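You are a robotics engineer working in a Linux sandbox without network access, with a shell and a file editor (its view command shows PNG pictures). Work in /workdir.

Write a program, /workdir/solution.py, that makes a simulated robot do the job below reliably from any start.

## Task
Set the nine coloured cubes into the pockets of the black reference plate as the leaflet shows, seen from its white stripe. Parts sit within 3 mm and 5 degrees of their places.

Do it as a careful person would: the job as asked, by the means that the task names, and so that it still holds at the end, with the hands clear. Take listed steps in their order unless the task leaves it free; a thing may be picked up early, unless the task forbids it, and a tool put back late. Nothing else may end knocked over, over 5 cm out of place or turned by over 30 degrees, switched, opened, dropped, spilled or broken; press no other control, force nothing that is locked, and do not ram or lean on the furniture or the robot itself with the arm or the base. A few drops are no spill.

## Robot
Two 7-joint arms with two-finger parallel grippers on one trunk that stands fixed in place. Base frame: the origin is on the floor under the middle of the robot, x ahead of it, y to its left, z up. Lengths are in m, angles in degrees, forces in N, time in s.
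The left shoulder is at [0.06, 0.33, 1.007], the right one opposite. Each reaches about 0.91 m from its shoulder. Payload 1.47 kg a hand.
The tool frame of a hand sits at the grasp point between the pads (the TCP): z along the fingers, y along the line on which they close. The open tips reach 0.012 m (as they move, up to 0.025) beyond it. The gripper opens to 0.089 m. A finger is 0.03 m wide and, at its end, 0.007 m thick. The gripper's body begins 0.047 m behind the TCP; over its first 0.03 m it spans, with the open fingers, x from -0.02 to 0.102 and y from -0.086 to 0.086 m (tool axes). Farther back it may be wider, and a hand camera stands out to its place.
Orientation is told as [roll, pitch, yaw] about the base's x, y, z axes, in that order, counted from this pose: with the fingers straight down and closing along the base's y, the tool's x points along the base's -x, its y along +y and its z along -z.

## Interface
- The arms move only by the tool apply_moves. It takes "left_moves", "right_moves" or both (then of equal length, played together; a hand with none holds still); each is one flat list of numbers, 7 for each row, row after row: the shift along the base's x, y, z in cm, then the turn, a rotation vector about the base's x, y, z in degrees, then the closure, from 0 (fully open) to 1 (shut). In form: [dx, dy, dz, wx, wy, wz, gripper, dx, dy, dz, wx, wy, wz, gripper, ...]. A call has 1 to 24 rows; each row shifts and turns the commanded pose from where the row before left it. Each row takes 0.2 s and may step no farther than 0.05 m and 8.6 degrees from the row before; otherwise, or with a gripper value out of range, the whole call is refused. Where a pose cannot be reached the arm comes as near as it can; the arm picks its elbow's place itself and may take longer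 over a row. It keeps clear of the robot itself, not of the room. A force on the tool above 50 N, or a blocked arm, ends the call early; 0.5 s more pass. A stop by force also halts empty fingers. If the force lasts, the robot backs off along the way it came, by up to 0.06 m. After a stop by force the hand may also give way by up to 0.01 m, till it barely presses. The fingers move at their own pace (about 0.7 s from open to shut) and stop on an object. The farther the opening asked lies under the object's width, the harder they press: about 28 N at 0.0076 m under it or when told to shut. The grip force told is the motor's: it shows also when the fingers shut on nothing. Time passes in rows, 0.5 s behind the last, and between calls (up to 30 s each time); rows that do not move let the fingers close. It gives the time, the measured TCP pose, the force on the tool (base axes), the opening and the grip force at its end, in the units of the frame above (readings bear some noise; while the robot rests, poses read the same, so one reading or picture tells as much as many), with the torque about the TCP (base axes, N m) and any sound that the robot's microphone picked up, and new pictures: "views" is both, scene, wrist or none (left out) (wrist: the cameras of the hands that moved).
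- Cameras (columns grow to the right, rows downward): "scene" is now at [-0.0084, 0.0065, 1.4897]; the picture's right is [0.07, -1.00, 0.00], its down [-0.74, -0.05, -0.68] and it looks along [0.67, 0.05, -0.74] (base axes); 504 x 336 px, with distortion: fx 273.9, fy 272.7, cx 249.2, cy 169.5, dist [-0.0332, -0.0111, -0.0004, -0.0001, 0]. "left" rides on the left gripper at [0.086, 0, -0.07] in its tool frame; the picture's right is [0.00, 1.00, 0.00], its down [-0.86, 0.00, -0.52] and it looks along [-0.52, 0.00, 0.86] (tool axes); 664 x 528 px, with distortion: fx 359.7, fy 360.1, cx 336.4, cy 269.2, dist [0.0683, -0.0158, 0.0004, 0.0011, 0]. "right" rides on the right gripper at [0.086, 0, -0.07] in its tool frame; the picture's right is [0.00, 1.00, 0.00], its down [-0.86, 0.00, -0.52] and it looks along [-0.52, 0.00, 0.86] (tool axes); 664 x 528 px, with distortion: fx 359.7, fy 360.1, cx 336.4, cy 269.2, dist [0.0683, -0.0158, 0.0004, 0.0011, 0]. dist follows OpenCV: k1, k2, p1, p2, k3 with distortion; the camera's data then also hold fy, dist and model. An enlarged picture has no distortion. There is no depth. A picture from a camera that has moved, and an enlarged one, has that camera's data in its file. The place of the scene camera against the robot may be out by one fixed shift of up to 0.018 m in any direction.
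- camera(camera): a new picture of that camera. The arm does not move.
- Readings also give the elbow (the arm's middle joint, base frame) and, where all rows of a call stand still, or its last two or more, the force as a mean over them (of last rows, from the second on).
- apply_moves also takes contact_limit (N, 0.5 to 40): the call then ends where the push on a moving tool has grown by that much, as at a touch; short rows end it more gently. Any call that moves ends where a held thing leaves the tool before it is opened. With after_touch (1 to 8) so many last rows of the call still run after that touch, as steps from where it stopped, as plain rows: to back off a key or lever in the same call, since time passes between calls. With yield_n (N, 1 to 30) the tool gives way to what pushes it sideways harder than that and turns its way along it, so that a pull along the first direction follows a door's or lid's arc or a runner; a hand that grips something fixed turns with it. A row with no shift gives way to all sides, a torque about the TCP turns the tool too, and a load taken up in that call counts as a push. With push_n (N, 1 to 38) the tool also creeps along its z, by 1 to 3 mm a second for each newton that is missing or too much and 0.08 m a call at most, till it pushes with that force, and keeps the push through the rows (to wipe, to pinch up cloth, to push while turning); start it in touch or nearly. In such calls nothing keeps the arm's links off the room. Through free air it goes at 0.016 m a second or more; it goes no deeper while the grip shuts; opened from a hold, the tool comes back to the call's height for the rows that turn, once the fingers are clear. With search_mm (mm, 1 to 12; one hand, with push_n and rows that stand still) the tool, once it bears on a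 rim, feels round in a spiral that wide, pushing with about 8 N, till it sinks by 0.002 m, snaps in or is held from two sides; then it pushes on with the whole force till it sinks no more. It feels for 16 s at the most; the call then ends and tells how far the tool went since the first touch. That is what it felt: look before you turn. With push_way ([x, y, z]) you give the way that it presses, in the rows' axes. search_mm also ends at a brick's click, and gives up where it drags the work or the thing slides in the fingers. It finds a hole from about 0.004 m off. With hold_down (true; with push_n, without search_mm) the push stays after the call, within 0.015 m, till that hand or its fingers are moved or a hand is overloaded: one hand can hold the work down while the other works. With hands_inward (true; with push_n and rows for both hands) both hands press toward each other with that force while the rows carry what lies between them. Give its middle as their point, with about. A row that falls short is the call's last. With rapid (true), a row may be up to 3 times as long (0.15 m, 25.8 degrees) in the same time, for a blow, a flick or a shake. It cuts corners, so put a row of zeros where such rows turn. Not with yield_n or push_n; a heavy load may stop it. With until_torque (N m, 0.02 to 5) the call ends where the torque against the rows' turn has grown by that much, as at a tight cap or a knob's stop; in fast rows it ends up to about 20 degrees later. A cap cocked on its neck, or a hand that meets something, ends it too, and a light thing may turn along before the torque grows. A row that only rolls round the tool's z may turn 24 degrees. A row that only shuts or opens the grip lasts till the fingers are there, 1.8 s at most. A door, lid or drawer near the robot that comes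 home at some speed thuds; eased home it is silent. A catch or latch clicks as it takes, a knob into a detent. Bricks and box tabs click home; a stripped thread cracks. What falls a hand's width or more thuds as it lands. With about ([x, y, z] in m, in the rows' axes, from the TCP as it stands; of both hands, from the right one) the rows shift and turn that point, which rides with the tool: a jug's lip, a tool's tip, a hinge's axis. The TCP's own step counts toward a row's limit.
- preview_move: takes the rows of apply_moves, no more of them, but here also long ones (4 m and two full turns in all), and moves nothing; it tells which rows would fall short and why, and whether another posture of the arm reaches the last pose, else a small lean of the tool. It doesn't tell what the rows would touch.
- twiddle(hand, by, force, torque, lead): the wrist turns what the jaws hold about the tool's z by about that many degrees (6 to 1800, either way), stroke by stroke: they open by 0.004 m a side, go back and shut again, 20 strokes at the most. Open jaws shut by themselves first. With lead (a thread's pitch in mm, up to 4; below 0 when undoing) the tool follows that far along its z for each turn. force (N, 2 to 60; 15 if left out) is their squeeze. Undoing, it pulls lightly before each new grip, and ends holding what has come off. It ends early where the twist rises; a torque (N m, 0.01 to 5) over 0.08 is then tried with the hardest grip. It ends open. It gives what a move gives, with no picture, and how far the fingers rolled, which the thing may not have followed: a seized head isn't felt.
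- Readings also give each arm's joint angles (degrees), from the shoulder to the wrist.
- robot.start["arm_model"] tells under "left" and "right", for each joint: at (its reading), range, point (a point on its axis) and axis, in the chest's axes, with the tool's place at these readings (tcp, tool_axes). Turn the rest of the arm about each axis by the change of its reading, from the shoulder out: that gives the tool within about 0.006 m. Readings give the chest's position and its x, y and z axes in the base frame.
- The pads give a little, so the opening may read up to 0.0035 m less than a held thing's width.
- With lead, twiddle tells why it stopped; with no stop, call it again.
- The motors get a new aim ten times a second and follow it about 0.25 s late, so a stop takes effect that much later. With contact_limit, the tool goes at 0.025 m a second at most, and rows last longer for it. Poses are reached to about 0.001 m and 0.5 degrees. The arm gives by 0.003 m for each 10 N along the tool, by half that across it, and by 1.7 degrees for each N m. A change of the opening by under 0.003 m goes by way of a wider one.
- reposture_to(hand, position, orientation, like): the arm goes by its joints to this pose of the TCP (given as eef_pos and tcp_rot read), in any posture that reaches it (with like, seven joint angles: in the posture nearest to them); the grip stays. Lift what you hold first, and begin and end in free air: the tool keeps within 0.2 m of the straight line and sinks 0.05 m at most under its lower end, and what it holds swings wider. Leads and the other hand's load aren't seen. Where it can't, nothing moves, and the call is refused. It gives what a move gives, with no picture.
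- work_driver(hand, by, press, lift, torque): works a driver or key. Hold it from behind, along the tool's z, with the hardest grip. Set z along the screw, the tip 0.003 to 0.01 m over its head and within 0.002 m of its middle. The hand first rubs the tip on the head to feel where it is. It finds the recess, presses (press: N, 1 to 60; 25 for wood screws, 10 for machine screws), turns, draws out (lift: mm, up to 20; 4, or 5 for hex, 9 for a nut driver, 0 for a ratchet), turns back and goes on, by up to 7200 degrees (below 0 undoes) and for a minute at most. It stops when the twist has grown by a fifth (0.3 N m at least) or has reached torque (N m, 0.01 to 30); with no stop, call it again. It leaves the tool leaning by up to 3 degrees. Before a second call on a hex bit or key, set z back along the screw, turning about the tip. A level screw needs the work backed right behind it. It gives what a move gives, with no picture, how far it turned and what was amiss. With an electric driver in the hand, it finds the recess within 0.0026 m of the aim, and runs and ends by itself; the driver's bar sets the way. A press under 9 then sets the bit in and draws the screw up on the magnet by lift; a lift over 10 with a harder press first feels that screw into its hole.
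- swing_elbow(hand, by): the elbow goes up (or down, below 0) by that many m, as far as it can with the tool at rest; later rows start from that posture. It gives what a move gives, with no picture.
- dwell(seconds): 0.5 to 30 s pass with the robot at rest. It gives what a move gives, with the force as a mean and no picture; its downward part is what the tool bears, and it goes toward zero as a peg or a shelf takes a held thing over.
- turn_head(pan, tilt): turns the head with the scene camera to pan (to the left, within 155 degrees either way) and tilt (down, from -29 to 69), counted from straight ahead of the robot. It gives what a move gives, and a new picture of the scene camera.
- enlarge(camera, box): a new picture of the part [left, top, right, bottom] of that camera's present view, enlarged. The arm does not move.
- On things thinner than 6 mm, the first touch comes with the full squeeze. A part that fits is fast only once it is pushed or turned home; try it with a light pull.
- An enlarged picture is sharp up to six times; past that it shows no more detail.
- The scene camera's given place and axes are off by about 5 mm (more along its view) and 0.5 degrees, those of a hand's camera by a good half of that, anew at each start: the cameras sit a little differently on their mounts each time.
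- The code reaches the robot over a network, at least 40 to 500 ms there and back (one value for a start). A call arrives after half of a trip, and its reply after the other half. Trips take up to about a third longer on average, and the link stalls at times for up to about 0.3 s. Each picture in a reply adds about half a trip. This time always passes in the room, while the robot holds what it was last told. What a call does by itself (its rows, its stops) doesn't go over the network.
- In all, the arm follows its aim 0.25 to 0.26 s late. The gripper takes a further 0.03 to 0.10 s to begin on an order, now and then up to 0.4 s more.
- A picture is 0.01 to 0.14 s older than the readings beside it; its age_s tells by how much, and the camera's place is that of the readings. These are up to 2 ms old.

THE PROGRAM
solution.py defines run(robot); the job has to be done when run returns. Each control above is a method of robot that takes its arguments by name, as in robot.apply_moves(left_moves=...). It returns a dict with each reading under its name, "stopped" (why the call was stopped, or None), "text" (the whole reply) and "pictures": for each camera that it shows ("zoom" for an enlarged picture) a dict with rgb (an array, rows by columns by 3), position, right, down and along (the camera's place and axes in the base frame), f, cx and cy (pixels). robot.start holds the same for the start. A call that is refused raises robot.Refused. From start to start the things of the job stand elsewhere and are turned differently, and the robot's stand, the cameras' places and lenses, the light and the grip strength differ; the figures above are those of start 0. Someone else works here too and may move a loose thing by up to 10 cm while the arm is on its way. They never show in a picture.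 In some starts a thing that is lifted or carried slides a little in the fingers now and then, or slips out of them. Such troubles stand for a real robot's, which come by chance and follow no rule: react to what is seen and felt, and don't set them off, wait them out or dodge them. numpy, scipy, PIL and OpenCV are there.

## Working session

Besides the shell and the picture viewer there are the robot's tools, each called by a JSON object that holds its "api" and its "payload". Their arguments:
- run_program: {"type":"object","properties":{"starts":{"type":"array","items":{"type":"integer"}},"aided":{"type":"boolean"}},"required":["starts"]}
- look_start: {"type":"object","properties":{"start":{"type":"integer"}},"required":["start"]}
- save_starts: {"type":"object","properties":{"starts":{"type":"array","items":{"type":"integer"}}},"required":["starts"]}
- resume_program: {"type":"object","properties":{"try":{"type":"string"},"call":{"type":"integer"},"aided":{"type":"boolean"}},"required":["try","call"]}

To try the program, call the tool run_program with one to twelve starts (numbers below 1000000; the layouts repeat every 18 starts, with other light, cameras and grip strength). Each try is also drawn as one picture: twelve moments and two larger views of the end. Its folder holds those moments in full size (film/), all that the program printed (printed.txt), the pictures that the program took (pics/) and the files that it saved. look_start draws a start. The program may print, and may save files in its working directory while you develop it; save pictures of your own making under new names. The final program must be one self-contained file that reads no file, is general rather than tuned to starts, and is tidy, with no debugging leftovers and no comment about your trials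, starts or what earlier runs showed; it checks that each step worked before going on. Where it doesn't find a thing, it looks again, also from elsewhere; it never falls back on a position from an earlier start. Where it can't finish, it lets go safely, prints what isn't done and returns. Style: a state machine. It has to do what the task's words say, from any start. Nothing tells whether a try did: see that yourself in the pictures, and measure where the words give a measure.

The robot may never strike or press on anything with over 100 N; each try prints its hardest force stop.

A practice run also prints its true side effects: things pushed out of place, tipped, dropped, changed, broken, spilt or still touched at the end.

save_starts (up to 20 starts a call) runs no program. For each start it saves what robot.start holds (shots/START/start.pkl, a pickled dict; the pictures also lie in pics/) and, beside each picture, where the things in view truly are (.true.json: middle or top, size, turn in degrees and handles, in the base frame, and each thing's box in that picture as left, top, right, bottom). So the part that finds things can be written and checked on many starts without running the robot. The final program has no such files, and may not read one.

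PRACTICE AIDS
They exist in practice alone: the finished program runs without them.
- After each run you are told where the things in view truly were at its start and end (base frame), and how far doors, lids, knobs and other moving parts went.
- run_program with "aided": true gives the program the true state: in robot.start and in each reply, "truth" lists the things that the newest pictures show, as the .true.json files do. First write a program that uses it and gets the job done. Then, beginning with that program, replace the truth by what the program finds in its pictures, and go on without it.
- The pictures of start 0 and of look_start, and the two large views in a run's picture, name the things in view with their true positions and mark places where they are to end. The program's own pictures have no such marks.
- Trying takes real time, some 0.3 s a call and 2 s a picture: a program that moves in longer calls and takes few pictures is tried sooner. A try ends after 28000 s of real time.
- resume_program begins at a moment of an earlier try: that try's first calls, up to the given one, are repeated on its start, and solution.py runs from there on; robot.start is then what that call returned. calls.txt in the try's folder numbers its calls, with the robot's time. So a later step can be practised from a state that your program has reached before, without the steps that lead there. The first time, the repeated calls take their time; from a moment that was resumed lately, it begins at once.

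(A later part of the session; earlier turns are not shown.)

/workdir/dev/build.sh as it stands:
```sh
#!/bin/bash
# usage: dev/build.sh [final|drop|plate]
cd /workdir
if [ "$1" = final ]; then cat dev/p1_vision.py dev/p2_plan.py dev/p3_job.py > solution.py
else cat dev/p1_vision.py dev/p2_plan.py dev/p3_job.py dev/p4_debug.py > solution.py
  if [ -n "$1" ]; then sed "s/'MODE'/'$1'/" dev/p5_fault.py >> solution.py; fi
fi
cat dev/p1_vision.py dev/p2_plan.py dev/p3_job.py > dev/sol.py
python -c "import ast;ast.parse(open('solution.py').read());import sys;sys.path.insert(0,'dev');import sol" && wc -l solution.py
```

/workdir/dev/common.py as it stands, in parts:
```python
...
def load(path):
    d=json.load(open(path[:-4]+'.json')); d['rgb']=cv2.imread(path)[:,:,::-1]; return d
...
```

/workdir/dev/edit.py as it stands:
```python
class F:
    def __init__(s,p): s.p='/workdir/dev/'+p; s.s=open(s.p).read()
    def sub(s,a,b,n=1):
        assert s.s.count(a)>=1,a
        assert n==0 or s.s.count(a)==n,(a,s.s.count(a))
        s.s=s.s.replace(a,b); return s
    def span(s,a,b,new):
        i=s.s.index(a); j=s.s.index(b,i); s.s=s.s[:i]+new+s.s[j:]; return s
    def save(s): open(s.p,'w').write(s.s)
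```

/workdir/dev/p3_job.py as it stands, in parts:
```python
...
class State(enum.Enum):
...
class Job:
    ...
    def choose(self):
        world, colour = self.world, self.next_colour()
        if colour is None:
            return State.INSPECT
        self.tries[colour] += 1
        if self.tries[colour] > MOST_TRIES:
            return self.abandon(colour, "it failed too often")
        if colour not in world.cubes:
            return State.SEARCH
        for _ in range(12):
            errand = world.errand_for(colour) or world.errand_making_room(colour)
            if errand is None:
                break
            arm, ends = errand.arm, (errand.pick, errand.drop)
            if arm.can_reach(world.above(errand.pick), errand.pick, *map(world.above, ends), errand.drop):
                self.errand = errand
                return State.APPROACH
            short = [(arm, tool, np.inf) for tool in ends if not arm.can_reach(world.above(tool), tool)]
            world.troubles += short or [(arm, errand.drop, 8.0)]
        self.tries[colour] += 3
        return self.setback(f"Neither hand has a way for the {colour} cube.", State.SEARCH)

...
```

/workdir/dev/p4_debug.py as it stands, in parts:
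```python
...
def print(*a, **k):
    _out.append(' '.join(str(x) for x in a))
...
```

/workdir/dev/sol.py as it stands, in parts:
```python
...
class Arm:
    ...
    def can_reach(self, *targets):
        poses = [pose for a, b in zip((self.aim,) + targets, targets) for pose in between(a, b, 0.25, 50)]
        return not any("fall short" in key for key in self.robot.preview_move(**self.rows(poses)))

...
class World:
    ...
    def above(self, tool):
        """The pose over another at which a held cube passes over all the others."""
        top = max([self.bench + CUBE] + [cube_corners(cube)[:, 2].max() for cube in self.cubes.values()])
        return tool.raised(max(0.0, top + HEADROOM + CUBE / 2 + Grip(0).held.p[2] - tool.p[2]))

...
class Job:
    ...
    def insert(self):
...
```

{"api": "run_program", "payload": {"starts": [54,55,56,59,62,63], "aided": true}}

```text
start 54: the program ran to its end; ended at 901 s after 460 calls; force stops 0; side effects: ref yellow on the floor; picture: runs/014_start54/film.png
truly, at the start (base frame, m): reference plate middle [0.584, 0.27, 0.859], turned 172.0 degrees; reference cube middle [0.671, -0.227, 0.865], turned 177.0 degrees; reference cube middle [0.638, -0.103, 0.869], turned -88.0 degrees; reference cube middle [0.473, -0.102, 0.865], turned 157.0 degrees; reference cube middle [0.551, -0.196, 0.865], turned 34.0 degrees; reference cube middle [0.611, -0.205, 0.865], turned -100.0 degrees; reference cube middle [0.471, 0.086, 0.865], turned -73.0 degrees; reference cube middle [0.586, -0.103, 0.869], turned -95.0 degrees; reference cube middle [0.594, -0.031, 0.869], turned -18.0 degrees; reference cube middle [0.633, 0.047, 0.869], turned -168.0 degrees; scan button middle [0.79, -0.618, 0.912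], slid to -0.0 (shut 0.0, open 0.004); turn button middle [0.79, -0.558, 0.912], slid to -0.0 (shut 0.0, open 0.004); clamp switch middle [0.781, -0.498, 0.926], turned to -25.0 degrees (shut -25.0, open 25.0); emergency stop middle [0.854, -0.618, 0.93], slid to 0.0 (shut 0.0, open 0.007); power switch middle [0.79, -0.435, 0.918], turned to 90.0 degrees (shut 0.0, open 90.0)
truly, at the end (base frame, m): reference plate middle [0.583, 0.27, 0.859], turned 172.0 degrees; reference cube middle [0.622, 0.211, 0.873], turned 172.0 degrees; reference cube middle [0.576, 0.218, 0.873], turned -111.0 degrees; reference cube middle [0.528, 0.224, 0.873], turned 172.0 degrees; reference cube middle [0.629, 0.257, 0.873], turned 172.0 degrees; reference cube middle [0.581, 0.264, 0.873], turned -8.0 degrees; reference cube middle [0.635, 0.303, 0.873], turned -99.0 degrees; reference cube middle [0.59, 0.311, 0.873], turned -8.0 degrees; reference cube middle [0.542, 0.318, 0.873], turned -8.0 degrees
truly, parts that move: scan button slides from 0 (shut) to 4 (open) mm: -0 at the start, -0 to -0 on the way, -0 at the end; turn button slides from 0 (shut) to 4 (open) mm: -0 at the start, -0 to -0 on the way, -0 at the end; clamp switch turns from -25 (shut) to 25 (open) degrees: -25 at the start, -25 to -25 on the way, -25 at the end; emergency stop slides from 0 (shut) to 7 (open) mm: 0 at the start, 0 to 0 on the way, 0 at the end; power switch turns from 0 (shut) to 90 (open) degrees: 90 at the start, 90 to 90 on the way, 90 at the end; screwdriver bit turns from 0 (shut) to 360 (open) degrees: 0 at the start, 0 to 0 on the way, 0 at the end; screwdriver button slides from 0 (shut) to 2 (open) mm: -0 at the start, -0 to -0 on the way, -0 at the end; tools drawer slides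 from 0 (shut) to 380 (open) mm: 0 at the start, 0 to 0 on the way, 0 at the end
FAULT drop wh 13/17 | The white cube slipped out of the fingers. | FAULT drop ye 11/13 | The yellow cube slipped out of the fingers. | The yellow cube is left out: it is nowhere to be seen. | FAULT drop bl 17/22 | The blue cube slipped out of the fingers. | FAULT drop br 13/15 | The brown cube slipped out of the fingers. | FAULT drop re 10/18 | The red cube slipped out of the fingers. | FAULT drop pi 13/20 | The pink cube slipped out of the fingers. | Not seen in their pockets: brown. | Not done: the yellow cube is not in its pocket (it is nowhere to be seen). | setbacks 9 searches 2

start 55: the program ran to its end; ended at 712 s after 445 calls; force stops 0; side effects: ref brown on the floor; picture: runs/014_start55/film.png
truly, at the start (base frame, m): reference plate middle [0.532, 0.326, 0.859], turned -118.0 degrees; reference cube middle [0.579, -0.123, 0.865], turned -65.0 degrees; reference cube middle [0.505, 0.147, 0.865], turned -95.0 degrees; reference cube middle [0.589, 0.042, 0.869], turned 119.0 degrees; reference cube middle [0.432, 0.071, 0.865], turned 90.0 degrees; reference cube middle [0.546, -0.195, 0.865], turned 147.0 degrees; reference cube middle [0.585, 0.18, 0.865], turned 8.0 degrees; reference cube middle [0.515, -0.14, 0.865], turned 74.0 degrees; reference cube middle [0.495, -0.057, 0.869], turned 0.0 degrees; reference cube middle [0.571, 0.104, 0.869], turned -79.0 degrees; shallow tray middle [0.535, 0.015, 0.857], turned -90.0 degrees; electric screwdriver middle [0.691, -0.211, 0.938], turned 72.0 degrees; screwdriver stand middle [0.697, -0.193, 0.889], turned -108.0 degrees; leaflet middle [0.76, 0.145, 0.983], turned -92.0 degrees
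truly, at the end (base frame, m): reference plate middle [0.532, 0.326, 0.859], turned -118.0 degrees; reference cube middle [0.601, 0.343, 0.873], turned 135.0 degrees; reference cube middle [0.58, 0.301, 0.873], turned -118.0 degrees; reference cube middle [0.557, 0.259, 0.873], turned -28.0 degrees; reference cube middle [0.559, 0.364, 0.873], turned -118.0 degrees; reference cube middle [0.537, 0.322, 0.873], turned -118.0 degrees; reference cube middle [0.516, 0.282, 0.873], turned 62.0 degrees; reference cube middle [0.518, 0.387, 0.873], turned 152.0 degrees; reference cube middle [0.495, 0.345, 0.873], turned 62.0 degrees; data cable middle [0.728, 0.515, 0.969]
truly, parts that move: screwdriver button slides from 0 (shut) to 2 (open) mm: -0 at the start, -0 to -0 on the way, -0 at the end; screwdriver bit turns from 0 (shut) to 360 (open) degrees: 0 at the start, 0 to 0 on the way, 0 at the end; power switch turns from 0 (shut) to 90 (open) degrees: 90 at the start, 90 to 90 on the way, 90 at the end; clamp switch turns from -25 (shut) to 25 (open) degrees: -25 at the start, -25 to -25 on the way, -25 at the end; turn button slides from 0 (shut) to 4 (open) mm: -0 at the start, -0 to -0 on the way, -0 at the end; scan button slides from 0 (shut) to 4 (open) mm: -0 at the start, -0 to -0 on the way, -0 at the end; emergency stop slides from 0 (shut) to 7 (open) mm: 0 at the start, 0 to 0 on the way, 0 at the end; tools drawer slides from 0 (shut) to 380 (open) mm: 0 at the start, 0 to 0 on the way, 0 at the end
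FAULT drop pu 5/12 | The purple cube slipped out of the fingers. | FAULT drop wh 11/13 | The white cube slipped out of the fingers. | FAULT drop gr 15/22 | The green cube slipped out of the fingers. | The left hand did not get over the yellow cube. | FAULT drop ye 2/11 | The yellow cube slipped out of the fingers. | FAULT drop or 11/16 | The orange cube slipped out of the fingers. | FAULT drop br 9/12 | The brown cube slipped out of the fingers. | The brown cube is left out: it is nowhere to be seen. | FAULT drop pi 3/24 | The pink cube slipped out of the fingers. | Not done: the brown cube is not in its pocket (it is nowhere to be seen). | setbacks 10 searches 1

start 56: the program ran to its end; ended at 728 s after 376 calls; force stops 0; side effects: none; picture: runs/014_start56/film.png
truly, at the start (base frame, m): reference plate middle [0.581, 0.202, 0.859], turned -73.0 degrees; reference cube middle [0.561, 0.059, 0.865], turned 150.0 degrees; reference cube middle [0.525, -0.233, 0.865], turned 36.0 degrees; reference cube middle [0.586, -0.01, 0.869], turned 63.0 degrees; reference cube middle [0.602, -0.149, 0.869], turned 57.0 degrees; reference cube middle [0.662, -0.231, 0.865], turned -101.0 degrees; reference cube middle [0.531, -0.017, 0.869], turned -84.0 degrees; reference cube middle [0.469, -0.087, 0.865], turned -162.0 degrees; reference cube middle [0.495, 0.065, 0.865], turned -158.0 degrees; reference cube middle [0.664, -0.306, 0.865], turned -127.0 degrees; shallow tray middle [0.585, -0.085, 0.857], turned -90.0 degrees
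truly, at the end (base frame, m): reference plate middle [0.581, 0.202, 0.859], turned -73.0 degrees; reference cube middle [0.618, 0.262, 0.873], turned 107.0 degrees; reference cube middle [0.633, 0.217, 0.873], turned 17.0 degrees; reference cube middle [0.646, 0.172, 0.873], turned 107.0 degrees; reference cube middle [0.574, 0.249, 0.873], turned -162.0 degrees; reference cube middle [0.587, 0.203, 0.873], turned -73.0 degrees; reference cube middle [0.601, 0.158, 0.873], turned -73.0 degrees; reference cube middle [0.529, 0.236, 0.873], turned 18.0 degrees; reference cube middle [0.542, 0.19, 0.873], turned -73.0 degrees; reference cube middle [0.556, 0.145, 0.873], turned 18.0 degrees
truly, parts that move: screwdriver button slides from 0 (shut) to 2 (open) mm: -0 at the start, -0 to -0 on the way, -0 at the end; power switch turns from 0 (shut) to 90 (open) degrees: 90 at the start, 90 to 90 on the way, 90 at the end; screwdriver bit turns from 0 (shut) to 360 (open) degrees: 0 at the start, 0 to 0 on the way, 0 at the end
FAULT drop wh 19/22 | The white cube slipped out of the fingers. | FAULT drop ye 3/11 | The yellow cube slipped out of the fingers. | FAULT drop bl 16/21 | The blue cube slipped out of the fingers. | FAULT drop or 15/19 | The orange cube slipped out of the fingers. | FAULT drop br 15/22 | The brown cube slipped out of the fingers. | FAULT drop re 7/9 | The red cube slipped out of the fingers. | FAULT drop pi 14/17 | The pink cube slipped out of the fingers. | The fingers did not get hold of the pink cube. | All nine cubes sit in their pockets. | setbacks 8 searches 0

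start 59: the program ran to its end; ended at 664 s after 464 calls; force stops 0; side effects: ref purple on the floor; picture: runs/014_start59/film.png
truly, at the start (base frame, m): reference plate middle [0.694, 0.15, 0.859], turned -172.0 degrees; reference cube middle [0.645, -0.146, 0.869], turned -144.0 degrees; reference cube middle [0.686, 0.023, 0.865], turned 132.0 degrees; reference cube middle [0.572, 0.034, 0.865], turned -74.0 degrees; reference cube middle [0.639, -0.064, 0.869], turned -3.0 degrees; reference cube middle [0.766, -0.359, 0.865], turned 61.0 degrees; reference cube middle [0.57, -0.206, 0.865], turned -17.0 degrees; reference cube middle [0.682, -0.295, 0.865], turned 142.0 degrees; reference cube middle [0.714, -0.078, 0.869], turned 46.0 degrees; reference cube middle [0.583, -0.265, 0.865], turned 48.0 degrees
truly, at the end (base frame, m): reference plate middle [0.694, 0.15, 0.859], turned -172.0 degrees; reference cube middle [0.749, 0.103, 0.873], turned -82.0 degrees; reference cube middle [0.701, 0.096, 0.873], turned 98.0 degrees; reference cube middle [0.742, 0.15, 0.873], turned 8.0 degrees; reference cube middle [0.695, 0.143, 0.873], turned 86.0 degrees; reference cube middle [0.648, 0.137, 0.873], turned 8.0 degrees; reference cube middle [0.74, 0.19, 0.883], turned -160.0 degrees; reference cube middle [0.689, 0.19, 0.873], turned -172.0 degrees; reference cube middle [0.642, 0.183, 0.873], turned 98.0 degrees
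truly, parts that move: screwdriver button slides from 0 (shut) to 2 (open) mm: -0 at the start, -0 to -0 on the way, -0 at the end; screwdriver bit turns from 0 (shut) to 360 (open) degrees: 0 at the start, 0 to 0 on the way, 0 at the end; power switch turns from 0 (shut) to 90 (open) degrees: 90 at the start, 90 to 90 on the way, 90 at the end; clamp switch turns from -25 (shut) to 25 (open) degrees: -25 at the start, -25 to -25 on the way, -25 at the end; turn button slides from 0 (shut) to 4 (open) mm: -0 at the start, -0 to -0 on the way, -0 at the end; tools drawer slides from 0 (shut) to 380 (open) mm: 0 at the start, 0 to 0 on the way, 0 at the end; bench scale tare button slides from 0 (shut) to 2 (open) mm: -0 at the start, -0 to -0 on the way, -0 at the end
FAULT drop pu 5/7 | The purple cube slipped out of the fingers. | The purple cube is left out: it is nowhere to be seen. | FAULT drop gr 13/14 | The green cube slipped out of the fingers. | FAULT drop ye 12/17 | The yellow cube slipped out of the fingers. | FAULT drop bl 1/9 | The blue cube slipped out of the fingers. | FAULT drop re 11/14 | The red cube slipped out of the fingers. | The pink cube slipped out of the fingers. | FAULT drop pi 12/14 | Neither hand has a way for the pink cube. |    preview ['row 6 (row 6: the arm is stretched; short by 0.01 m and 0.0 degrees; another  |    preview ['row 6 (row 6: the arm is stretched; short by 0.009 m and 0.0 degrees; another | The pink cube is left out: it failed too often. | Not done: the purple cube is not in its pocket (it is nowhere to be seen). | Not done: the pink cube is not in its pocket (it failed too often). | setbacks 12 searches 0

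start 62: the program ran to its end; ended at 842 s after 455 calls; force stops 0; side effects: none; picture: runs/014_start62/film.png
truly, at the start (base frame, m): reference plate middle [0.678, 0.14, 0.859], turned 18.0 degrees; reference cube middle [0.684, -0.134, 0.869], turned -98.0 degrees; reference cube middle [0.632, -0.274, 0.865], turned 171.0 degrees; reference cube middle [0.744, -0.133, 0.869], turned -42.0 degrees; reference cube middle [0.756, -0.303, 0.865], turned 8.0 degrees; reference cube middle [0.698, -0.291, 0.865], turned -98.0 degrees; reference cube middle [0.581, 0.004, 0.865], turned 11.0 degrees; reference cube middle [0.626, -0.199, 0.869], turned 65.0 degrees; reference cube middle [0.697, -0.229, 0.869], turned 90.0 degrees; reference cube middle [0.567, -0.127, 0.865], turned -86.0 degrees; shallow tray middle [0.685, -0.135, 0.857], turned -90.0 degrees
truly, at the end (base frame, m): reference plate middle [0.676, 0.133, 0.859], turned 20.0 degrees; reference cube middle [0.614, 0.168, 0.873], turned -70.0 degrees; reference cube middle [0.658, 0.183, 0.873], turned 110.0 degrees; reference cube middle [0.702, 0.199, 0.873], turned 19.0 degrees; reference cube middle [0.629, 0.123, 0.873], turned 110.0 degrees; reference cube middle [0.673, 0.139, 0.873], turned -70.0 degrees; reference cube middle [0.718, 0.155, 0.873], turned 20.0 degrees; reference cube middle [0.645, 0.078, 0.873], turned 20.0 degrees; reference cube middle [0.69, 0.095, 0.873], turned 20.0 degrees; reference cube middle [0.733, 0.11, 0.873], turned -70.0 degrees
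truly, parts that move: power switch turns from 0 (shut) to 90 (open) degrees: 90 at the start, 90 to 90 on the way, 90 at the end; screwdriver bit turns from 0 (shut) to 360 (open) degrees: 0 at the start, 0 to 0 on the way, 0 at the end; clamp switch turns from -25 (shut) to 25 (open) degrees: -25 at the start, -25 to -25 on the way, -25 at the end; screwdriver button slides from 0 (shut) to 2 (open) mm: -0 at the start, -0 to -0 on the way, -0 at the end
FAULT drop wh 8/15 | The white cube slipped out of the fingers. | FAULT drop ye 5/12 | The yellow cube slipped out of the fingers. | FAULT drop or 15/22 | The orange cube slipped out of the fingers. | FAULT drop br 1/15 | The brown cube slipped out of the fingers. | FAULT drop re 11/17 | The red cube slipped out of the fingers. | The pink cube does not sit right. | All nine cubes sit in their pockets. | setbacks 6 searches 1

start 63: the program ran to its end; ended at 607 s after 363 calls; force stops 0; side effects: ref orange on the floor; picture: runs/014_start63/film.png
truly, at the start (base frame, m): reference plate middle [0.513, 0.227, 0.859], turned -4.0 degrees; reference cube middle [0.533, 0.048, 0.865], turned 85.0 degrees; reference cube middle [0.619, -0.238, 0.865], turned 164.0 degrees; reference cube middle [0.572, -0.129, 0.869], turned 90.0 degrees; reference cube middle [0.458, -0.262, 0.865], turned -59.0 degrees; reference cube middle [0.516, -0.162, 0.869], turned 21.0 degrees; reference cube middle [0.536, -0.245, 0.865], turned 164.0 degrees; reference cube middle [0.488, -0.053, 0.869], turned 16.0 degrees; reference cube middle [0.572, -0.082, 0.869], turned -88.0 degrees; reference cube middle [0.464, 0.079, 0.865], turned -92.0 degrees; shallow tray middle [0.535, -0.085, 0.857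], turned -90.0 degrees; leaflet middle [0.761, 0.032, 0.983], turned -92.0 degrees
truly, at the end (base frame, m): reference plate middle [0.51, 0.226, 0.859], turned -5.0 degrees; reference cube middle [0.468, 0.283, 0.873], turned 85.0 degrees; reference cube middle [0.516, 0.279, 0.873], turned 175.0 degrees; reference cube middle [0.562, 0.274, 0.873], turned 85.0 degrees; reference cube middle [0.51, 0.233, 0.873], turned -5.0 degrees; reference cube middle [0.558, 0.228, 0.873], turned 175.0 degrees; reference cube middle [0.46, 0.19, 0.873], turned -5.0 degrees; reference cube middle [0.507, 0.186, 0.873], turned -96.0 degrees; reference cube middle [0.554, 0.181, 0.873], turned -95.0 degrees
truly, parts that move: screwdriver button slides from 0 (shut) to 2 (open) mm: -0 at the start, -0 to -0 on the way, -0 at the end; power switch turns from 0 (shut) to 90 (open) degrees: 90 at the start, 90 to 90 on the way, 90 at the end; clamp switch turns from -25 (shut) to 25 (open) degrees: -25 at the start, -25 to -25 on the way, -25 at the end; screwdriver bit turns from 0 (shut) to 360 (open) degrees: 0 at the start, 0 to 0 on the way, 0 at the end; turn button slides from 0 (shut) to 4 (open) mm: -0 at the start, -0 to -0 on the way, -0 at the end; scan button slides from 0 (shut) to 4 (open) mm: -0 at the start, -0 to -0 on the way, -0 at the end; tools drawer slides from 0 (shut) to 380 (open) mm: 0 at the start, 0 to 0 on the way, 0 at the end; bench scale tare button slides from 0 (shut) to 2 (open) mm: -0 at the start, -0 to -0 on the way, -0 at the end
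FAULT drop pu 14/20 | The purple cube slipped out of the fingers. |    preview ['row 9 (row 9: joint 7 at its end (1 is at the shoulder); short by 0.019 m and | FAULT drop wh 12/16 | The white cube slipped out of the fingers. | FAULT drop gr 11/13 | The green cube slipped out of the fingers. | FAULT drop ye 10/11 | The yellow cube slipped out of the fingers. | FAULT drop or 19/23 | The orange cube slipped out of the fingers. | The orange cube is left out: it is nowhere to be seen. | FAULT drop br 5/9 | The brown cube slipped out of the fingers. | Not done: the orange cube is not in its pocket (it is nowhere to be seen). | setbacks 7 searches 1
```

```bash
cd /workdir && for p in "54 ye" "55 br" "59 pu" "63 or"; do set -- $p; grep -B5 -A2 "FAULT drop $2" runs/014_start$1/log.txt | grep -E "choose|FAULT|sound|thud" | cut -c1-230; done; grep -A22 "FAULT drop pi" runs/014_start59/log.txt | cut -c1-200; python - <<'E'
import sys; sys.path.insert(0,'dev')
from common import *
m=pickle.load(open('runs/014_start59/meta.pkl','rb'))
for d in m['pics'][::-1]:
    if d['truth']:
        print([t for t in d['truth'] if t['name']=='reference cube' and t['centre'][2]>0.88]); break
E
```

```text
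[124 243s 0.0c] choose>APPROACH yellow left (0, 0.0, 0.046) pick (474.7 86.8 890.7 y16.9 t0.0) tw47 drop (536.6 271.5 899.0 y81.5 t0.0) tw88 spot False cost 0.6
   call 132 [('heard', 'thud, thud')]
FAULT drop ye 11/13
[282 443s 0.0c] choose>APPROACH brown left (0, 0.0, 0.046) pick (570.5 101.9 894.8 y10.9 t0.0) tw35 drop (473.6 302.4 899.7 y62.5 t0.0) tw66 spot False cost 0.8
   call 291 [('heard', 'thud')]
FAULT drop br 9/12
[18 28s 0.0c] choose>APPROACH purple left (0, 0.0, 0.046) pick (569.8 32.9 891.1 y15.5 t0.0) tw46 drop (653.6 90.5 898.9 y8.0 t0.0) tw30 spot False cost 0.0
   call 26 [('heard', 'thud')]
FAULT drop pu 5/7
[199 318s 0.0c] choose>APPROACH orange right (7, 0.0, 0.046) pick (450.8 -260.2 891.6 y-57.8 t7.0) tw68 drop (463.7 236.3 901.0 y-4.4 t7.0) tw59 spot False cost 1.6
   call 208 [('heard', 'thud, thud')]
FAULT drop or 19/23
FAULT drop pi 12/14
The pink cube slipped out of the fingers.
[381 617s 1.7c] survey>CHOOSE pi(743 191 877)T34
Neither hand has a way for the pink cube.
[381 617s 0.0c] choose>SEARCH 
[384 624s 0.4c] search>CHOOSE 
   preview ['row 6 (row 6: the arm is stretched; short by 0.01 m and 0.0 degrees; another posture of the arm reaches the last pose)']
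   preview ['row 6 (row 6: the arm is stretched; short by 0.01 m and 0.0 degrees; another posture of the arm reaches the last pose)']
   preview ['row 6 (row 6: the arm is stretched; short by 0.01 m and 0.0 degrees; another posture of the arm reaches the last pose)']
   preview ['row 6 (row 6: the arm is stretched; short by 0.01 m and 0.0 degrees; another posture of the arm reaches the last pose)']
   preview ['row 6 (row 6: the arm is stretched; short by 0.01 m and 0.0 degrees; another posture of the arm reaches the last pose)']
   preview ['row 6 (row 6: the arm is stretched; short by 0.01 m and 0.0 degrees; another posture of the arm reaches the last pose)']
   preview ['row 6 (row 6: the arm is stretched; short by 0.01 m and 0.0 degrees; another posture of the arm reaches the last pose)']
   preview ['row 6 (row 6: the arm is stretched; short by 0.01 m and 0.0 degrees; another posture of the arm reaches the last pose)']
   preview ['row 6 (row 6: the arm is stretched; short by 0.01 m and 0.0 degrees; another posture of the arm reaches the last pose)']
   preview ['row 6 (row 6: the arm is stretched; short by 0.01 m and 0.0 degrees; another posture of the arm reaches the last pose)']
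   preview ['row 6 (row 6: the arm is stretched; short by 0.01 m and 0.0 degrees; another posture of the arm reaches the last pose)']
   preview ['row 6 (row 6: the arm is stretched; short by 0.01 m and 0.0 degrees; another posture of the arm reaches the last pose)']
Neither hand has a way for the pink cube.
[420 624s 11.8c] choose>SEARCH 
[422 640s 0.3c] search>CHOOSE 
   preview ['row 6 (row 6: the arm is stretched; short by 0.009 m and 0.0 degrees; another posture of the arm reaches the last pose)']
   preview ['row 6 (row 6: the arm is stretched; short by 0.009 m and 0.0 degrees; another posture of the arm reaches the last pose)']
[{'name': 'reference cube', 'centre': [0.74, 0.19, 0.883], 'size': [0.03, 0.03, 0.03], 'yaw': -160.0, 'tilt': 52, 'foot_top_z': [0.858, 0.908]}]
```

View /workdir/runs/014_start59/film.png

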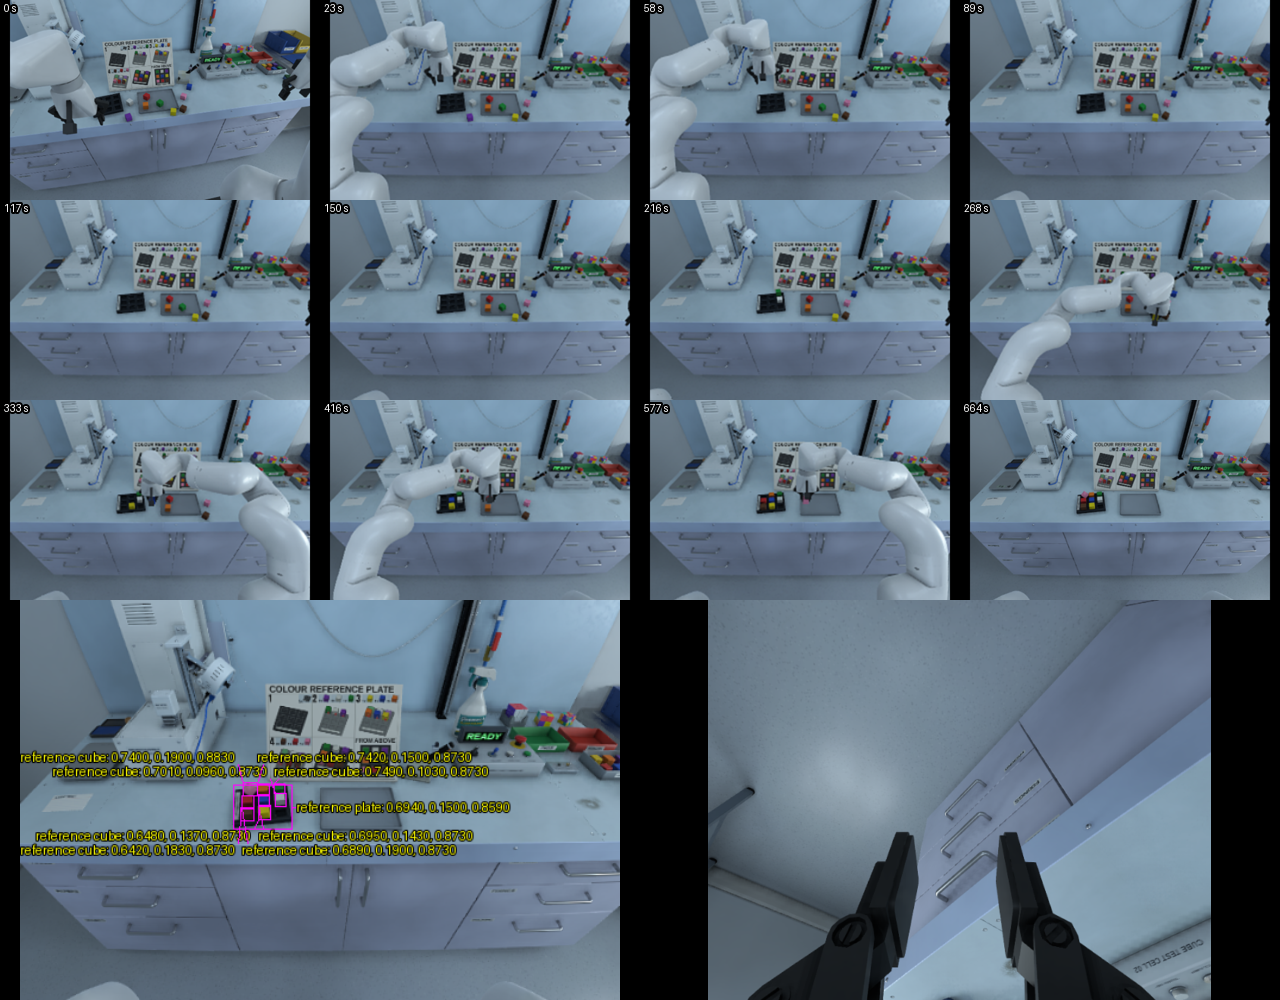

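```bash
cd /workdir && python - <<'E'
import sys; sys.path.insert(0,'/workdir/dev')
from edit import F
F('p3_job.py').sub('''            arm, ends = errand.arm, (errand.pick, errand.drop)
            if arm.can_reach(world.above(errand.pick), errand.pick, *map(world.above, ends), errand.drop):
                self.errand = errand
                return State.APPROACH
            short = [(arm, tool, np.inf) for tool in ends if not arm.can_reach(world.above(tool), tool)]
''','''            arm = errand.arm
            dips = [(world.above(tool), tool, world.above(tool)) for tool in (errand.pick, errand.drop)]
            if arm.can_reach(*dips[0], *dips[1]):
                self.errand = errand
                return State.APPROACH
            short = [(arm, dip[1], np.inf) for dip in dips if not arm.can_reach(*dip)]
''').save()
E
dev/build.sh plate; for s in 54 55 56 62 63; do echo == $s; grep -E -A1 "slipped" runs/014_start$s/log.txt | grep survey | grep -oE "[a-z]{2}\([0-9 -]+\)T[0-9]+|[a-z]{2}\([0-9]+ [0-9-]+ (87[3-9]|8[89][0-9]|9[0-9]+)\)" | tr '\n' ' '; echo; done; grep -B12 -A6 "does not sit right" runs/014_start62/log.txt | cut -c1-180; grep -B3 -A8 "Not seen in" runs/014_start54/log.txt | cut -c1-180;  grep -B3 -A3 "did not get over" runs/014_start55/log.txt | cut -c1-250
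```

```text
1785 solution.py
== 54
bl(608 225 889) br(543 319 873) pi(647 249 886) 
== 55

== 56
bl(614 152 886) or(546 171 885) pi(530 231 883)T35 
== 62
wh(642 87 884)T33 ye(658 93 883) 
== 63
gr(469 284 874) 
[373 667s 0.0c] insert>RELEASE held [-3.6 -0.1 25.5] [0.  0.  0.1] off [ 0.  -0.1  0.3]
[376 671s 0.5c] release>SURVEY 
[380 678s 1.3c] survey>CHOOSE pi(628 -201 867)
[381 678s 0.0c] choose>APPROACH pink right (14, 0.0, 0.046) pick (622.9 -198.3 894.8 y-24.5 t14.0) tw38 drop (639.2 85.1 901.4 y17.6 t14.0) tw18 spot False cost 1.8
[384 686s 0.2c] approach>GRASP (625.7 -198.8 869.5 y-115.1 t0.1) (14, 0.0, 0.046)
[387 692s 0.0c] grasp>CARRY off [-0.4 -1.   1.9] w30.1
[390 698s 0.7c] carry>ALIGN held [ 2.4  0.2 32.4] [ 0.  14.  -0.1] off [-0.3  0.4 45.1]
[395 705s 1.1c] align>INSERT held [ 2.4  0.2 32.4] [ 0.  14.  -0.1] off [ 0.2  0.1 15.1] plate (677.5 140.9 868.6 y18.1 t0.0)
   call 396 apply_moves  touch in row 7 (
   call 397 apply_moves SEARCH 
[397 726s 0.0c] insert>RELEASE held [ 2.4  0.2 32.4] [ 0.  14.  -0.1] off [ -2.  -11.2   0.1]
   call 400 dwell
The pink cube does not sit right.
[401 732s 0.6c] release>SURVEY 
   call 403 dwell
   call 405 dwell
   call 407 dwell
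[411 747s 1.8c] survey>CHOOSE pi(644 75 877)T21
[412 747s 1.6c] choose>APPROACH pink left (0, 0.0, 0.038) pick (644.0 75.2 903.3 y110.0 t0.0) tw134 drop (594.0 12.0 893.2 y-0.0 t0.0) tw31 spot True cost 3.3
[371 724s 0.5c] release>SURVEY 
[375 733s 1.3c] survey>CHOOSE 
[375 733s 0.0c] choose>INSPECT 
Not seen in their pockets: brown.
[382 748s 1.6c] inspect>SURVEY 
[387 754s 1.8c] survey>CHOOSE br(542 319 873)
[388 754s 0.0c] choose>APPROACH brown left (0, 0.0, 0.046) pick (542.5 318.8 899.3 y-7.9 t0.0) tw-7 drop (542.7 318.6 899.3 y81.4 t0.0) tw83 spot False cost 2.9
[391 764s 0.5c] approach>SURVEY (543.0 317.5 873.9 y171.4 t0.0) (0, 0.0, 0.046)
[395 770s 1.3c] survey>CHOOSE 
[395 770s 0.0c] choose>INSPECT 
Not seen in their pockets: brown.
[402 786s 1.6c] inspect>SURVEY 
[407 792s 1.9c] survey>CHOOSE br(543 319 873)
[408 792s 0.0c] choose>APPROACH brown left (0, 0.0, 0.038) pick (542.6 319.1 899.1 y81.7 t0.0) tw83 drop (542.9 318.7 899.1 y81.4 t0.0) tw83 spot False cost 2.8
[411 801s 0.9c] approach>CHOOSE (542.3 317.4 877.9 y-8.7 t23.5) (0, 0.0, 0.038)
[412 801s 2.2c] choose>APPROACH brown left (0, 0.0, 0.046) pick (542.3 317.4 903.9 y-8.7 t0.0) tw-7 drop (530.0 148.0 893.5 y-0.0 t0.0) tw21 spot True cost 3.5
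[416 812s 0.7c] approach>GRASP (540.4 317.3 875.6 y171.5 t0.3) (0, 0.0, 0.046)
[419 820s 0.0c] grasp>CARRY off [-0.3  0.1  0.7] w29.9
[422 824s 0.3c] carry>SET_DOWN held [-1.6 -0.5 22.8] [  0.  -24.4   0.2] off [ 0.7  0.6 59.1]
[168 270s 1.6c] survey>CHOOSE re(498 -60 866) or(432 69 865) ye(583 178 867) bl(543 -197 867) pi(514 -143 866) br(570 102 869)
[169 270s 0.0c] choose>APPROACH yellow left (0, 0.0, 0.046) pick (582.6 177.6 892.7 y8.1 t0.0) tw24 drop (514.9 280.6 899.8 y62.4 t0.0) tw69 spot False cost 0.8
   call 172 dwell
The left hand did not get over the yellow cube.
[172 278s 0.0c] approach>SURVEY (582.6 177.6 866.8 y98.1 t0.3) (0, 0.0, 0.046)
[177 283s 1.6c] survey>CHOOSE re(498 -61 866) or(432 69 865) ye(582 178 867) bl(543 -197 867) pi(514 -143 866) br(570 102 870)
[178 283s 0.0c] choose>APPROACH yellow left (7, 0.0, 0.046) pick (579.3 177.1 894.3 y8.0 t7.0) tw24 drop (513.5 277.9 901.0 y62.4 t7.0) tw69 spot False cost 1.2
```

{"api": "run_program", "payload": {"starts": [57,58,60,61], "aided": true}}

```text
start 57: the program ran to its end; ended at 563 s after 327 calls; force stops 0; side effects: none; picture: runs/015_start57/film.png
truly, at the start (base frame, m): reference plate middle [0.575, 0.25, 0.859], turned -1.0 degrees; reference cube middle [0.581, -0.195, 0.865], turned 176.0 degrees; reference cube middle [0.468, -0.067, 0.865], turned 79.0 degrees; reference cube middle [0.53, 0.049, 0.869], turned -13.0 degrees; reference cube middle [0.481, -0.003, 0.865], turned 178.0 degrees; reference cube middle [0.563, -0.032, 0.869], turned 81.0 degrees; reference cube middle [0.475, 0.081, 0.865], turned 100.0 degrees; reference cube middle [0.644, -0.116, 0.869], turned 53.0 degrees; reference cube middle [0.583, 0.102, 0.865], turned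 -59.0 degrees; reference cube middle [0.584, -0.09, 0.869], turned -114.0 degrees; clamp switch middle [0.782, -0.498, 0.926], turned to -25.0 degrees (shut -25.0, open 25.0); turn button middle [0.79, -0.558, 0.912], slid to -0.0 (shut 0.0, open 0.004); scan button middle [0.79, -0.618, 0.912], slid to -0.0 (shut 0.0, open 0.004); power switch middle [0.79, -0.435, 0.918], turned to 90.0 degrees (shut 0.0, open 90.0)
truly, at the end (base frame, m): reference plate middle [0.575, 0.25, 0.859], turned -1.0 degrees; reference cube middle [0.529, 0.304, 0.873], turned 179.0 degrees; reference cube middle [0.576, 0.303, 0.873], turned 89.0 degrees; reference cube middle [0.623, 0.303, 0.873], turned -1.0 degrees; reference cube middle [0.528, 0.257, 0.873], turned 179.0 degrees; reference cube middle [0.575, 0.256, 0.873], turned 89.0 degrees; reference cube middle [0.623, 0.256, 0.873], turned 89.0 degrees; reference cube middle [0.527, 0.21, 0.873], turned 89.0 degrees; reference cube middle [0.574, 0.209, 0.873], turned -91.0 degrees; reference cube middle [0.621, 0.208, 0.873], turned -90.0 degrees
truly, parts that move: clamp switch turns from -25 (shut) to 25 (open) degrees: -25 at the start, -25 to -25 on the way, -25 at the end; turn button slides from 0 (shut) to 4 (open) mm: -0 at the start, -0 to -0 on the way, -0 at the end; scan button slides from 0 (shut) to 4 (open) mm: -0 at the start, -0 to -0 on the way, -0 at the end; power switch turns from 0 (shut) to 90 (open) degrees: 90 at the start, 90 to 90 on the way, 90 at the end; screwdriver button slides from 0 (shut) to 2 (open) mm: -0 at the start, -0 to -0 on the way, -0 at the end; screwdriver bit turns from 0 (shut) to 360 (open) degrees: 0 at the start, 0 to 0 on the way, 0 at the end
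FAULT plate wh 53 | The white cube cannot go into its pocket from here. | The plate is no longer where it was. | FAULT plate or 52 | The orange cube cannot go into its pocket from here. | FAULT plate re 69 | The red cube cannot go into its pocket from here. | All nine cubes sit in their pockets. | setbacks 6 searches 0

start 58: the program ran to its end; ended at 726 s after 391 calls; force stops 0; side effects: none; picture: runs/015_start58/film.png
truly, at the start (base frame, m): reference plate middle [0.479, 0.325, 0.859], turned -33.0 degrees; reference cube middle [0.484, 0.016, 0.869], turned -98.0 degrees; reference cube middle [0.474, -0.153, 0.865], turned -67.0 degrees; reference cube middle [0.528, -0.199, 0.865], turned 0.0 degrees; reference cube middle [0.538, 0.016, 0.869], turned -83.0 degrees; reference cube middle [0.422, 0.025, 0.869], turned -161.0 degrees; reference cube middle [0.431, 0.083, 0.869], turned -84.0 degrees; reference cube middle [0.523, -0.042, 0.869], turned 22.0 degrees; reference cube middle [0.37, 0.026, 0.865], turned -25.0 degrees; reference cube middle [0.477, 0.16, 0.865], turned -58.0 degrees; shallow tray middle [0.485, 0.015, 0.857], turned -90.0 degrees; electric screwdriver middle [0.641, -0.211, 0.938], turned 72.0 degrees; screwdriver stand middle [0.647, -0.193, 0.889], turned -108.0 degrees; leaflet middle [0.706, 0.146, 0.983], turned -88.0 degrees; data cable middle [0.678, 0.515, 0.969]
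truly, at the end (base frame, m): reference plate middle [0.479, 0.325, 0.859], turned -33.0 degrees; reference cube middle [0.468, 0.395, 0.873], turned -33.0 degrees; reference cube middle [0.508, 0.368, 0.873], turned -33.0 degrees; reference cube middle [0.548, 0.343, 0.873], turned 57.0 degrees; reference cube middle [0.443, 0.354, 0.873], turned -33.0 degrees; reference cube middle [0.483, 0.33, 0.873], turned -123.0 degrees; reference cube middle [0.523, 0.304, 0.873], turned -33.0 degrees; reference cube middle [0.417, 0.316, 0.873], turned 57.0 degrees; reference cube middle [0.457, 0.29, 0.873], turned 57.0 degrees; reference cube middle [0.497, 0.264, 0.873], turned -33.0 degrees; data cable middle [0.678, 0.515, 0.969]; clamp switch middle [0.682, -0.448, 0.926], turned to -25.0 degrees (shut -25.0, open 25.0); scan button middle [0.69, -0.568, 0.912], slid to -0.0 (shut 0.0, open 0.004); turn button middle [0.69, -0.508, 0.912], slid to -0.0 (shut 0.0, open 0.004)
truly, parts that move: clamp switch turns from -25 (shut) to 25 (open) degrees: -25 at the start, -25 to -25 on the way, -25 at the end; scan button slides from 0 (shut) to 4 (open) mm: -0 at the start, -0 to -0 on the way, -0 at the end; turn button slides from 0 (shut) to 4 (open) mm: -0 at the start, -0 to -0 on the way, -0 at the end; power switch turns from 0 (shut) to 90 (open) degrees: 90 at the start, 90 to 90 on the way, 90 at the end; tools drawer slides from 0 (shut) to 380 (open) mm: 0 at the start, 0 to 0 on the way, 0 at the end; screwdriver bit turns from 0 (shut) to 360 (open) degrees: 0 at the start, 0 to 0 on the way, 0 at the end
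FAULT plate gr 27 | The green cube cannot go into its pocket from here. | The plate is no longer where it was. | FAULT plate ye 61 | The yellow cube cannot go into its pocket from here. | FAULT plate bl 71 | The blue cube cannot go into its pocket from here. | FAULT plate or 89 | The orange cube cannot go into its pocket from here. | FAULT plate re 16 | The red cube cannot go into its pocket from here. | All nine cubes sit in their pockets. | setbacks 10 searches 0

start 60: the program ran to its end; ended at 654 s after 382 calls; force stops 0; side effects: none; picture: runs/015_start60/film.png
truly, at the start (base frame, m): reference plate middle [0.634, 0.176, 0.859], turned -113.0 degrees; reference cube middle [0.527, -0.109, 0.865], turned 111.0 degrees; reference cube middle [0.708, -0.293, 0.865], turned -174.0 degrees; reference cube middle [0.69, -0.019, 0.869], turned -83.0 degrees; reference cube middle [0.695, -0.108, 0.869], turned 104.0 degrees; reference cube middle [0.524, -0.051, 0.865], turned 63.0 degrees; reference cube middle [0.642, -0.15, 0.869], turned 161.0 degrees; reference cube middle [0.652, -0.244, 0.865], turned 108.0 degrees; reference cube middle [0.635, -0.019, 0.869], turned -91.0 degrees; reference cube middle [0.631, -0.069, 0.869], turned 67.0 degrees; shallow tray middle [0.635, -0.085, 0.857], turned -90.0 degrees
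truly, at the end (base frame, m): reference plate middle [0.634, 0.176, 0.859], turned -113.0 degrees; reference cube middle [0.702, 0.199, 0.873], turned 157.0 degrees; reference cube middle [0.684, 0.155, 0.873], turned -113.0 degrees; reference cube middle [0.665, 0.111, 0.873], turned -23.0 degrees; reference cube middle [0.659, 0.217, 0.873], turned 157.0 degrees; reference cube middle [0.64, 0.174, 0.873], turned 157.0 degrees; reference cube middle [0.622, 0.13, 0.873], turned -113.0 degrees; reference cube middle [0.615, 0.235, 0.873], turned -113.0 degrees; reference cube middle [0.597, 0.192, 0.873], turned -23.0 degrees; reference cube middle [0.578, 0.149, 0.873], turned 157.0 degrees
truly, parts that move: screwdriver button slides from 0 (shut) to 2 (open) mm: -0 at the start, -0 to -0 on the way, -0 at the end; power switch turns from 0 (shut) to 90 (open) degrees: 90 at the start, 90 to 90 on the way, 90 at the end; clamp switch turns from -25 (shut) to 25 (open) degrees: -25 at the start, -25 to -25 on the way, -25 at the end; screwdriver bit turns from 0 (shut) to 360 (open) degrees: 0 at the start, 0 to 0 on the way, 0 at the end
FAULT plate wh 28 | The white cube cannot go into its pocket from here. | The plate is no longer where it was. | FAULT plate ye 74 | The yellow cube cannot go into its pocket from here. | FAULT plate or 46 | The orange cube cannot go into its pocket from here. | All nine cubes sit in their pockets. | setbacks 6 searches 1

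start 61: the program ran to its end; ended at 757 s after 388 calls; force stops 0; side effects: none; picture: runs/015_start61/film.png
truly, at the start (base frame, m): reference plate middle [0.627, 0.118, 0.859], turned -28.0 degrees; reference cube middle [0.673, -0.188, 0.869], turned 20.0 degrees; reference cube middle [0.606, -0.373, 0.865], turned 113.0 degrees; reference cube middle [0.521, -0.038, 0.865], turned 66.0 degrees; reference cube middle [0.69, -0.112, 0.869], turned 154.0 degrees; reference cube middle [0.697, -0.022, 0.865], turned 165.0 degrees; reference cube middle [0.587, -0.163, 0.869], turned -98.0 degrees; reference cube middle [0.681, -0.341, 0.865], turned 129.0 degrees; reference cube middle [0.695, -0.242, 0.869], turned 130.0 degrees; reference cube middle [0.521, -0.092, 0.865], turned -169.0 degrees; shallow tray middle [0.635, -0.185, 0.857], turned -90.0 degrees
truly, at the end (base frame, m): reference plate middle [0.627, 0.118, 0.859], turned -28.0 degrees; reference cube middle [0.61, 0.187, 0.873], turned 152.0 degrees; reference cube middle [0.652, 0.164, 0.873], turned -118.0 degrees; reference cube middle [0.694, 0.144, 0.873], turned 62.0 degrees; reference cube middle [0.588, 0.146, 0.873], turned -118.0 degrees; reference cube middle [0.631, 0.124, 0.873], turned -118.0 degrees; reference cube middle [0.672, 0.101, 0.873], turned -26.0 degrees; reference cube middle [0.566, 0.104, 0.873], turned 152.0 degrees; reference cube middle [0.608, 0.081, 0.873], turned 152.0 degrees; reference cube middle [0.65, 0.06, 0.873], turned -118.0 degrees
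truly, parts that move: screwdriver button slides from 0 (shut) to 2 (open) mm: -0 at the start, -0 to -0 on the way, -0 at the end; power switch turns from 0 (shut) to 90 (open) degrees: 90 at the start, 90 to 90 on the way, 90 at the end; clamp switch turns from -25 (shut) to 25 (open) degrees: -25 at the start, -25 to -25 on the way, -25 at the end; screwdriver bit turns from 0 (shut) to 360 (open) degrees: 0 at the start, 0 to 0 on the way, 0 at the end
FAULT plate pu 65 | The purple cube cannot go into its pocket from here. | The plate is no longer where it was. | The white cube is not where it was. | FAULT plate wh 57 | The white cube cannot go into its pocket from here. | FAULT plate gr 55 | The green cube cannot go into its pocket from here. | FAULT plate pi 77 | The pink cube cannot go into its pocket from here. | All nine cubes sit in their pockets. | setbacks 9 searches 0
```

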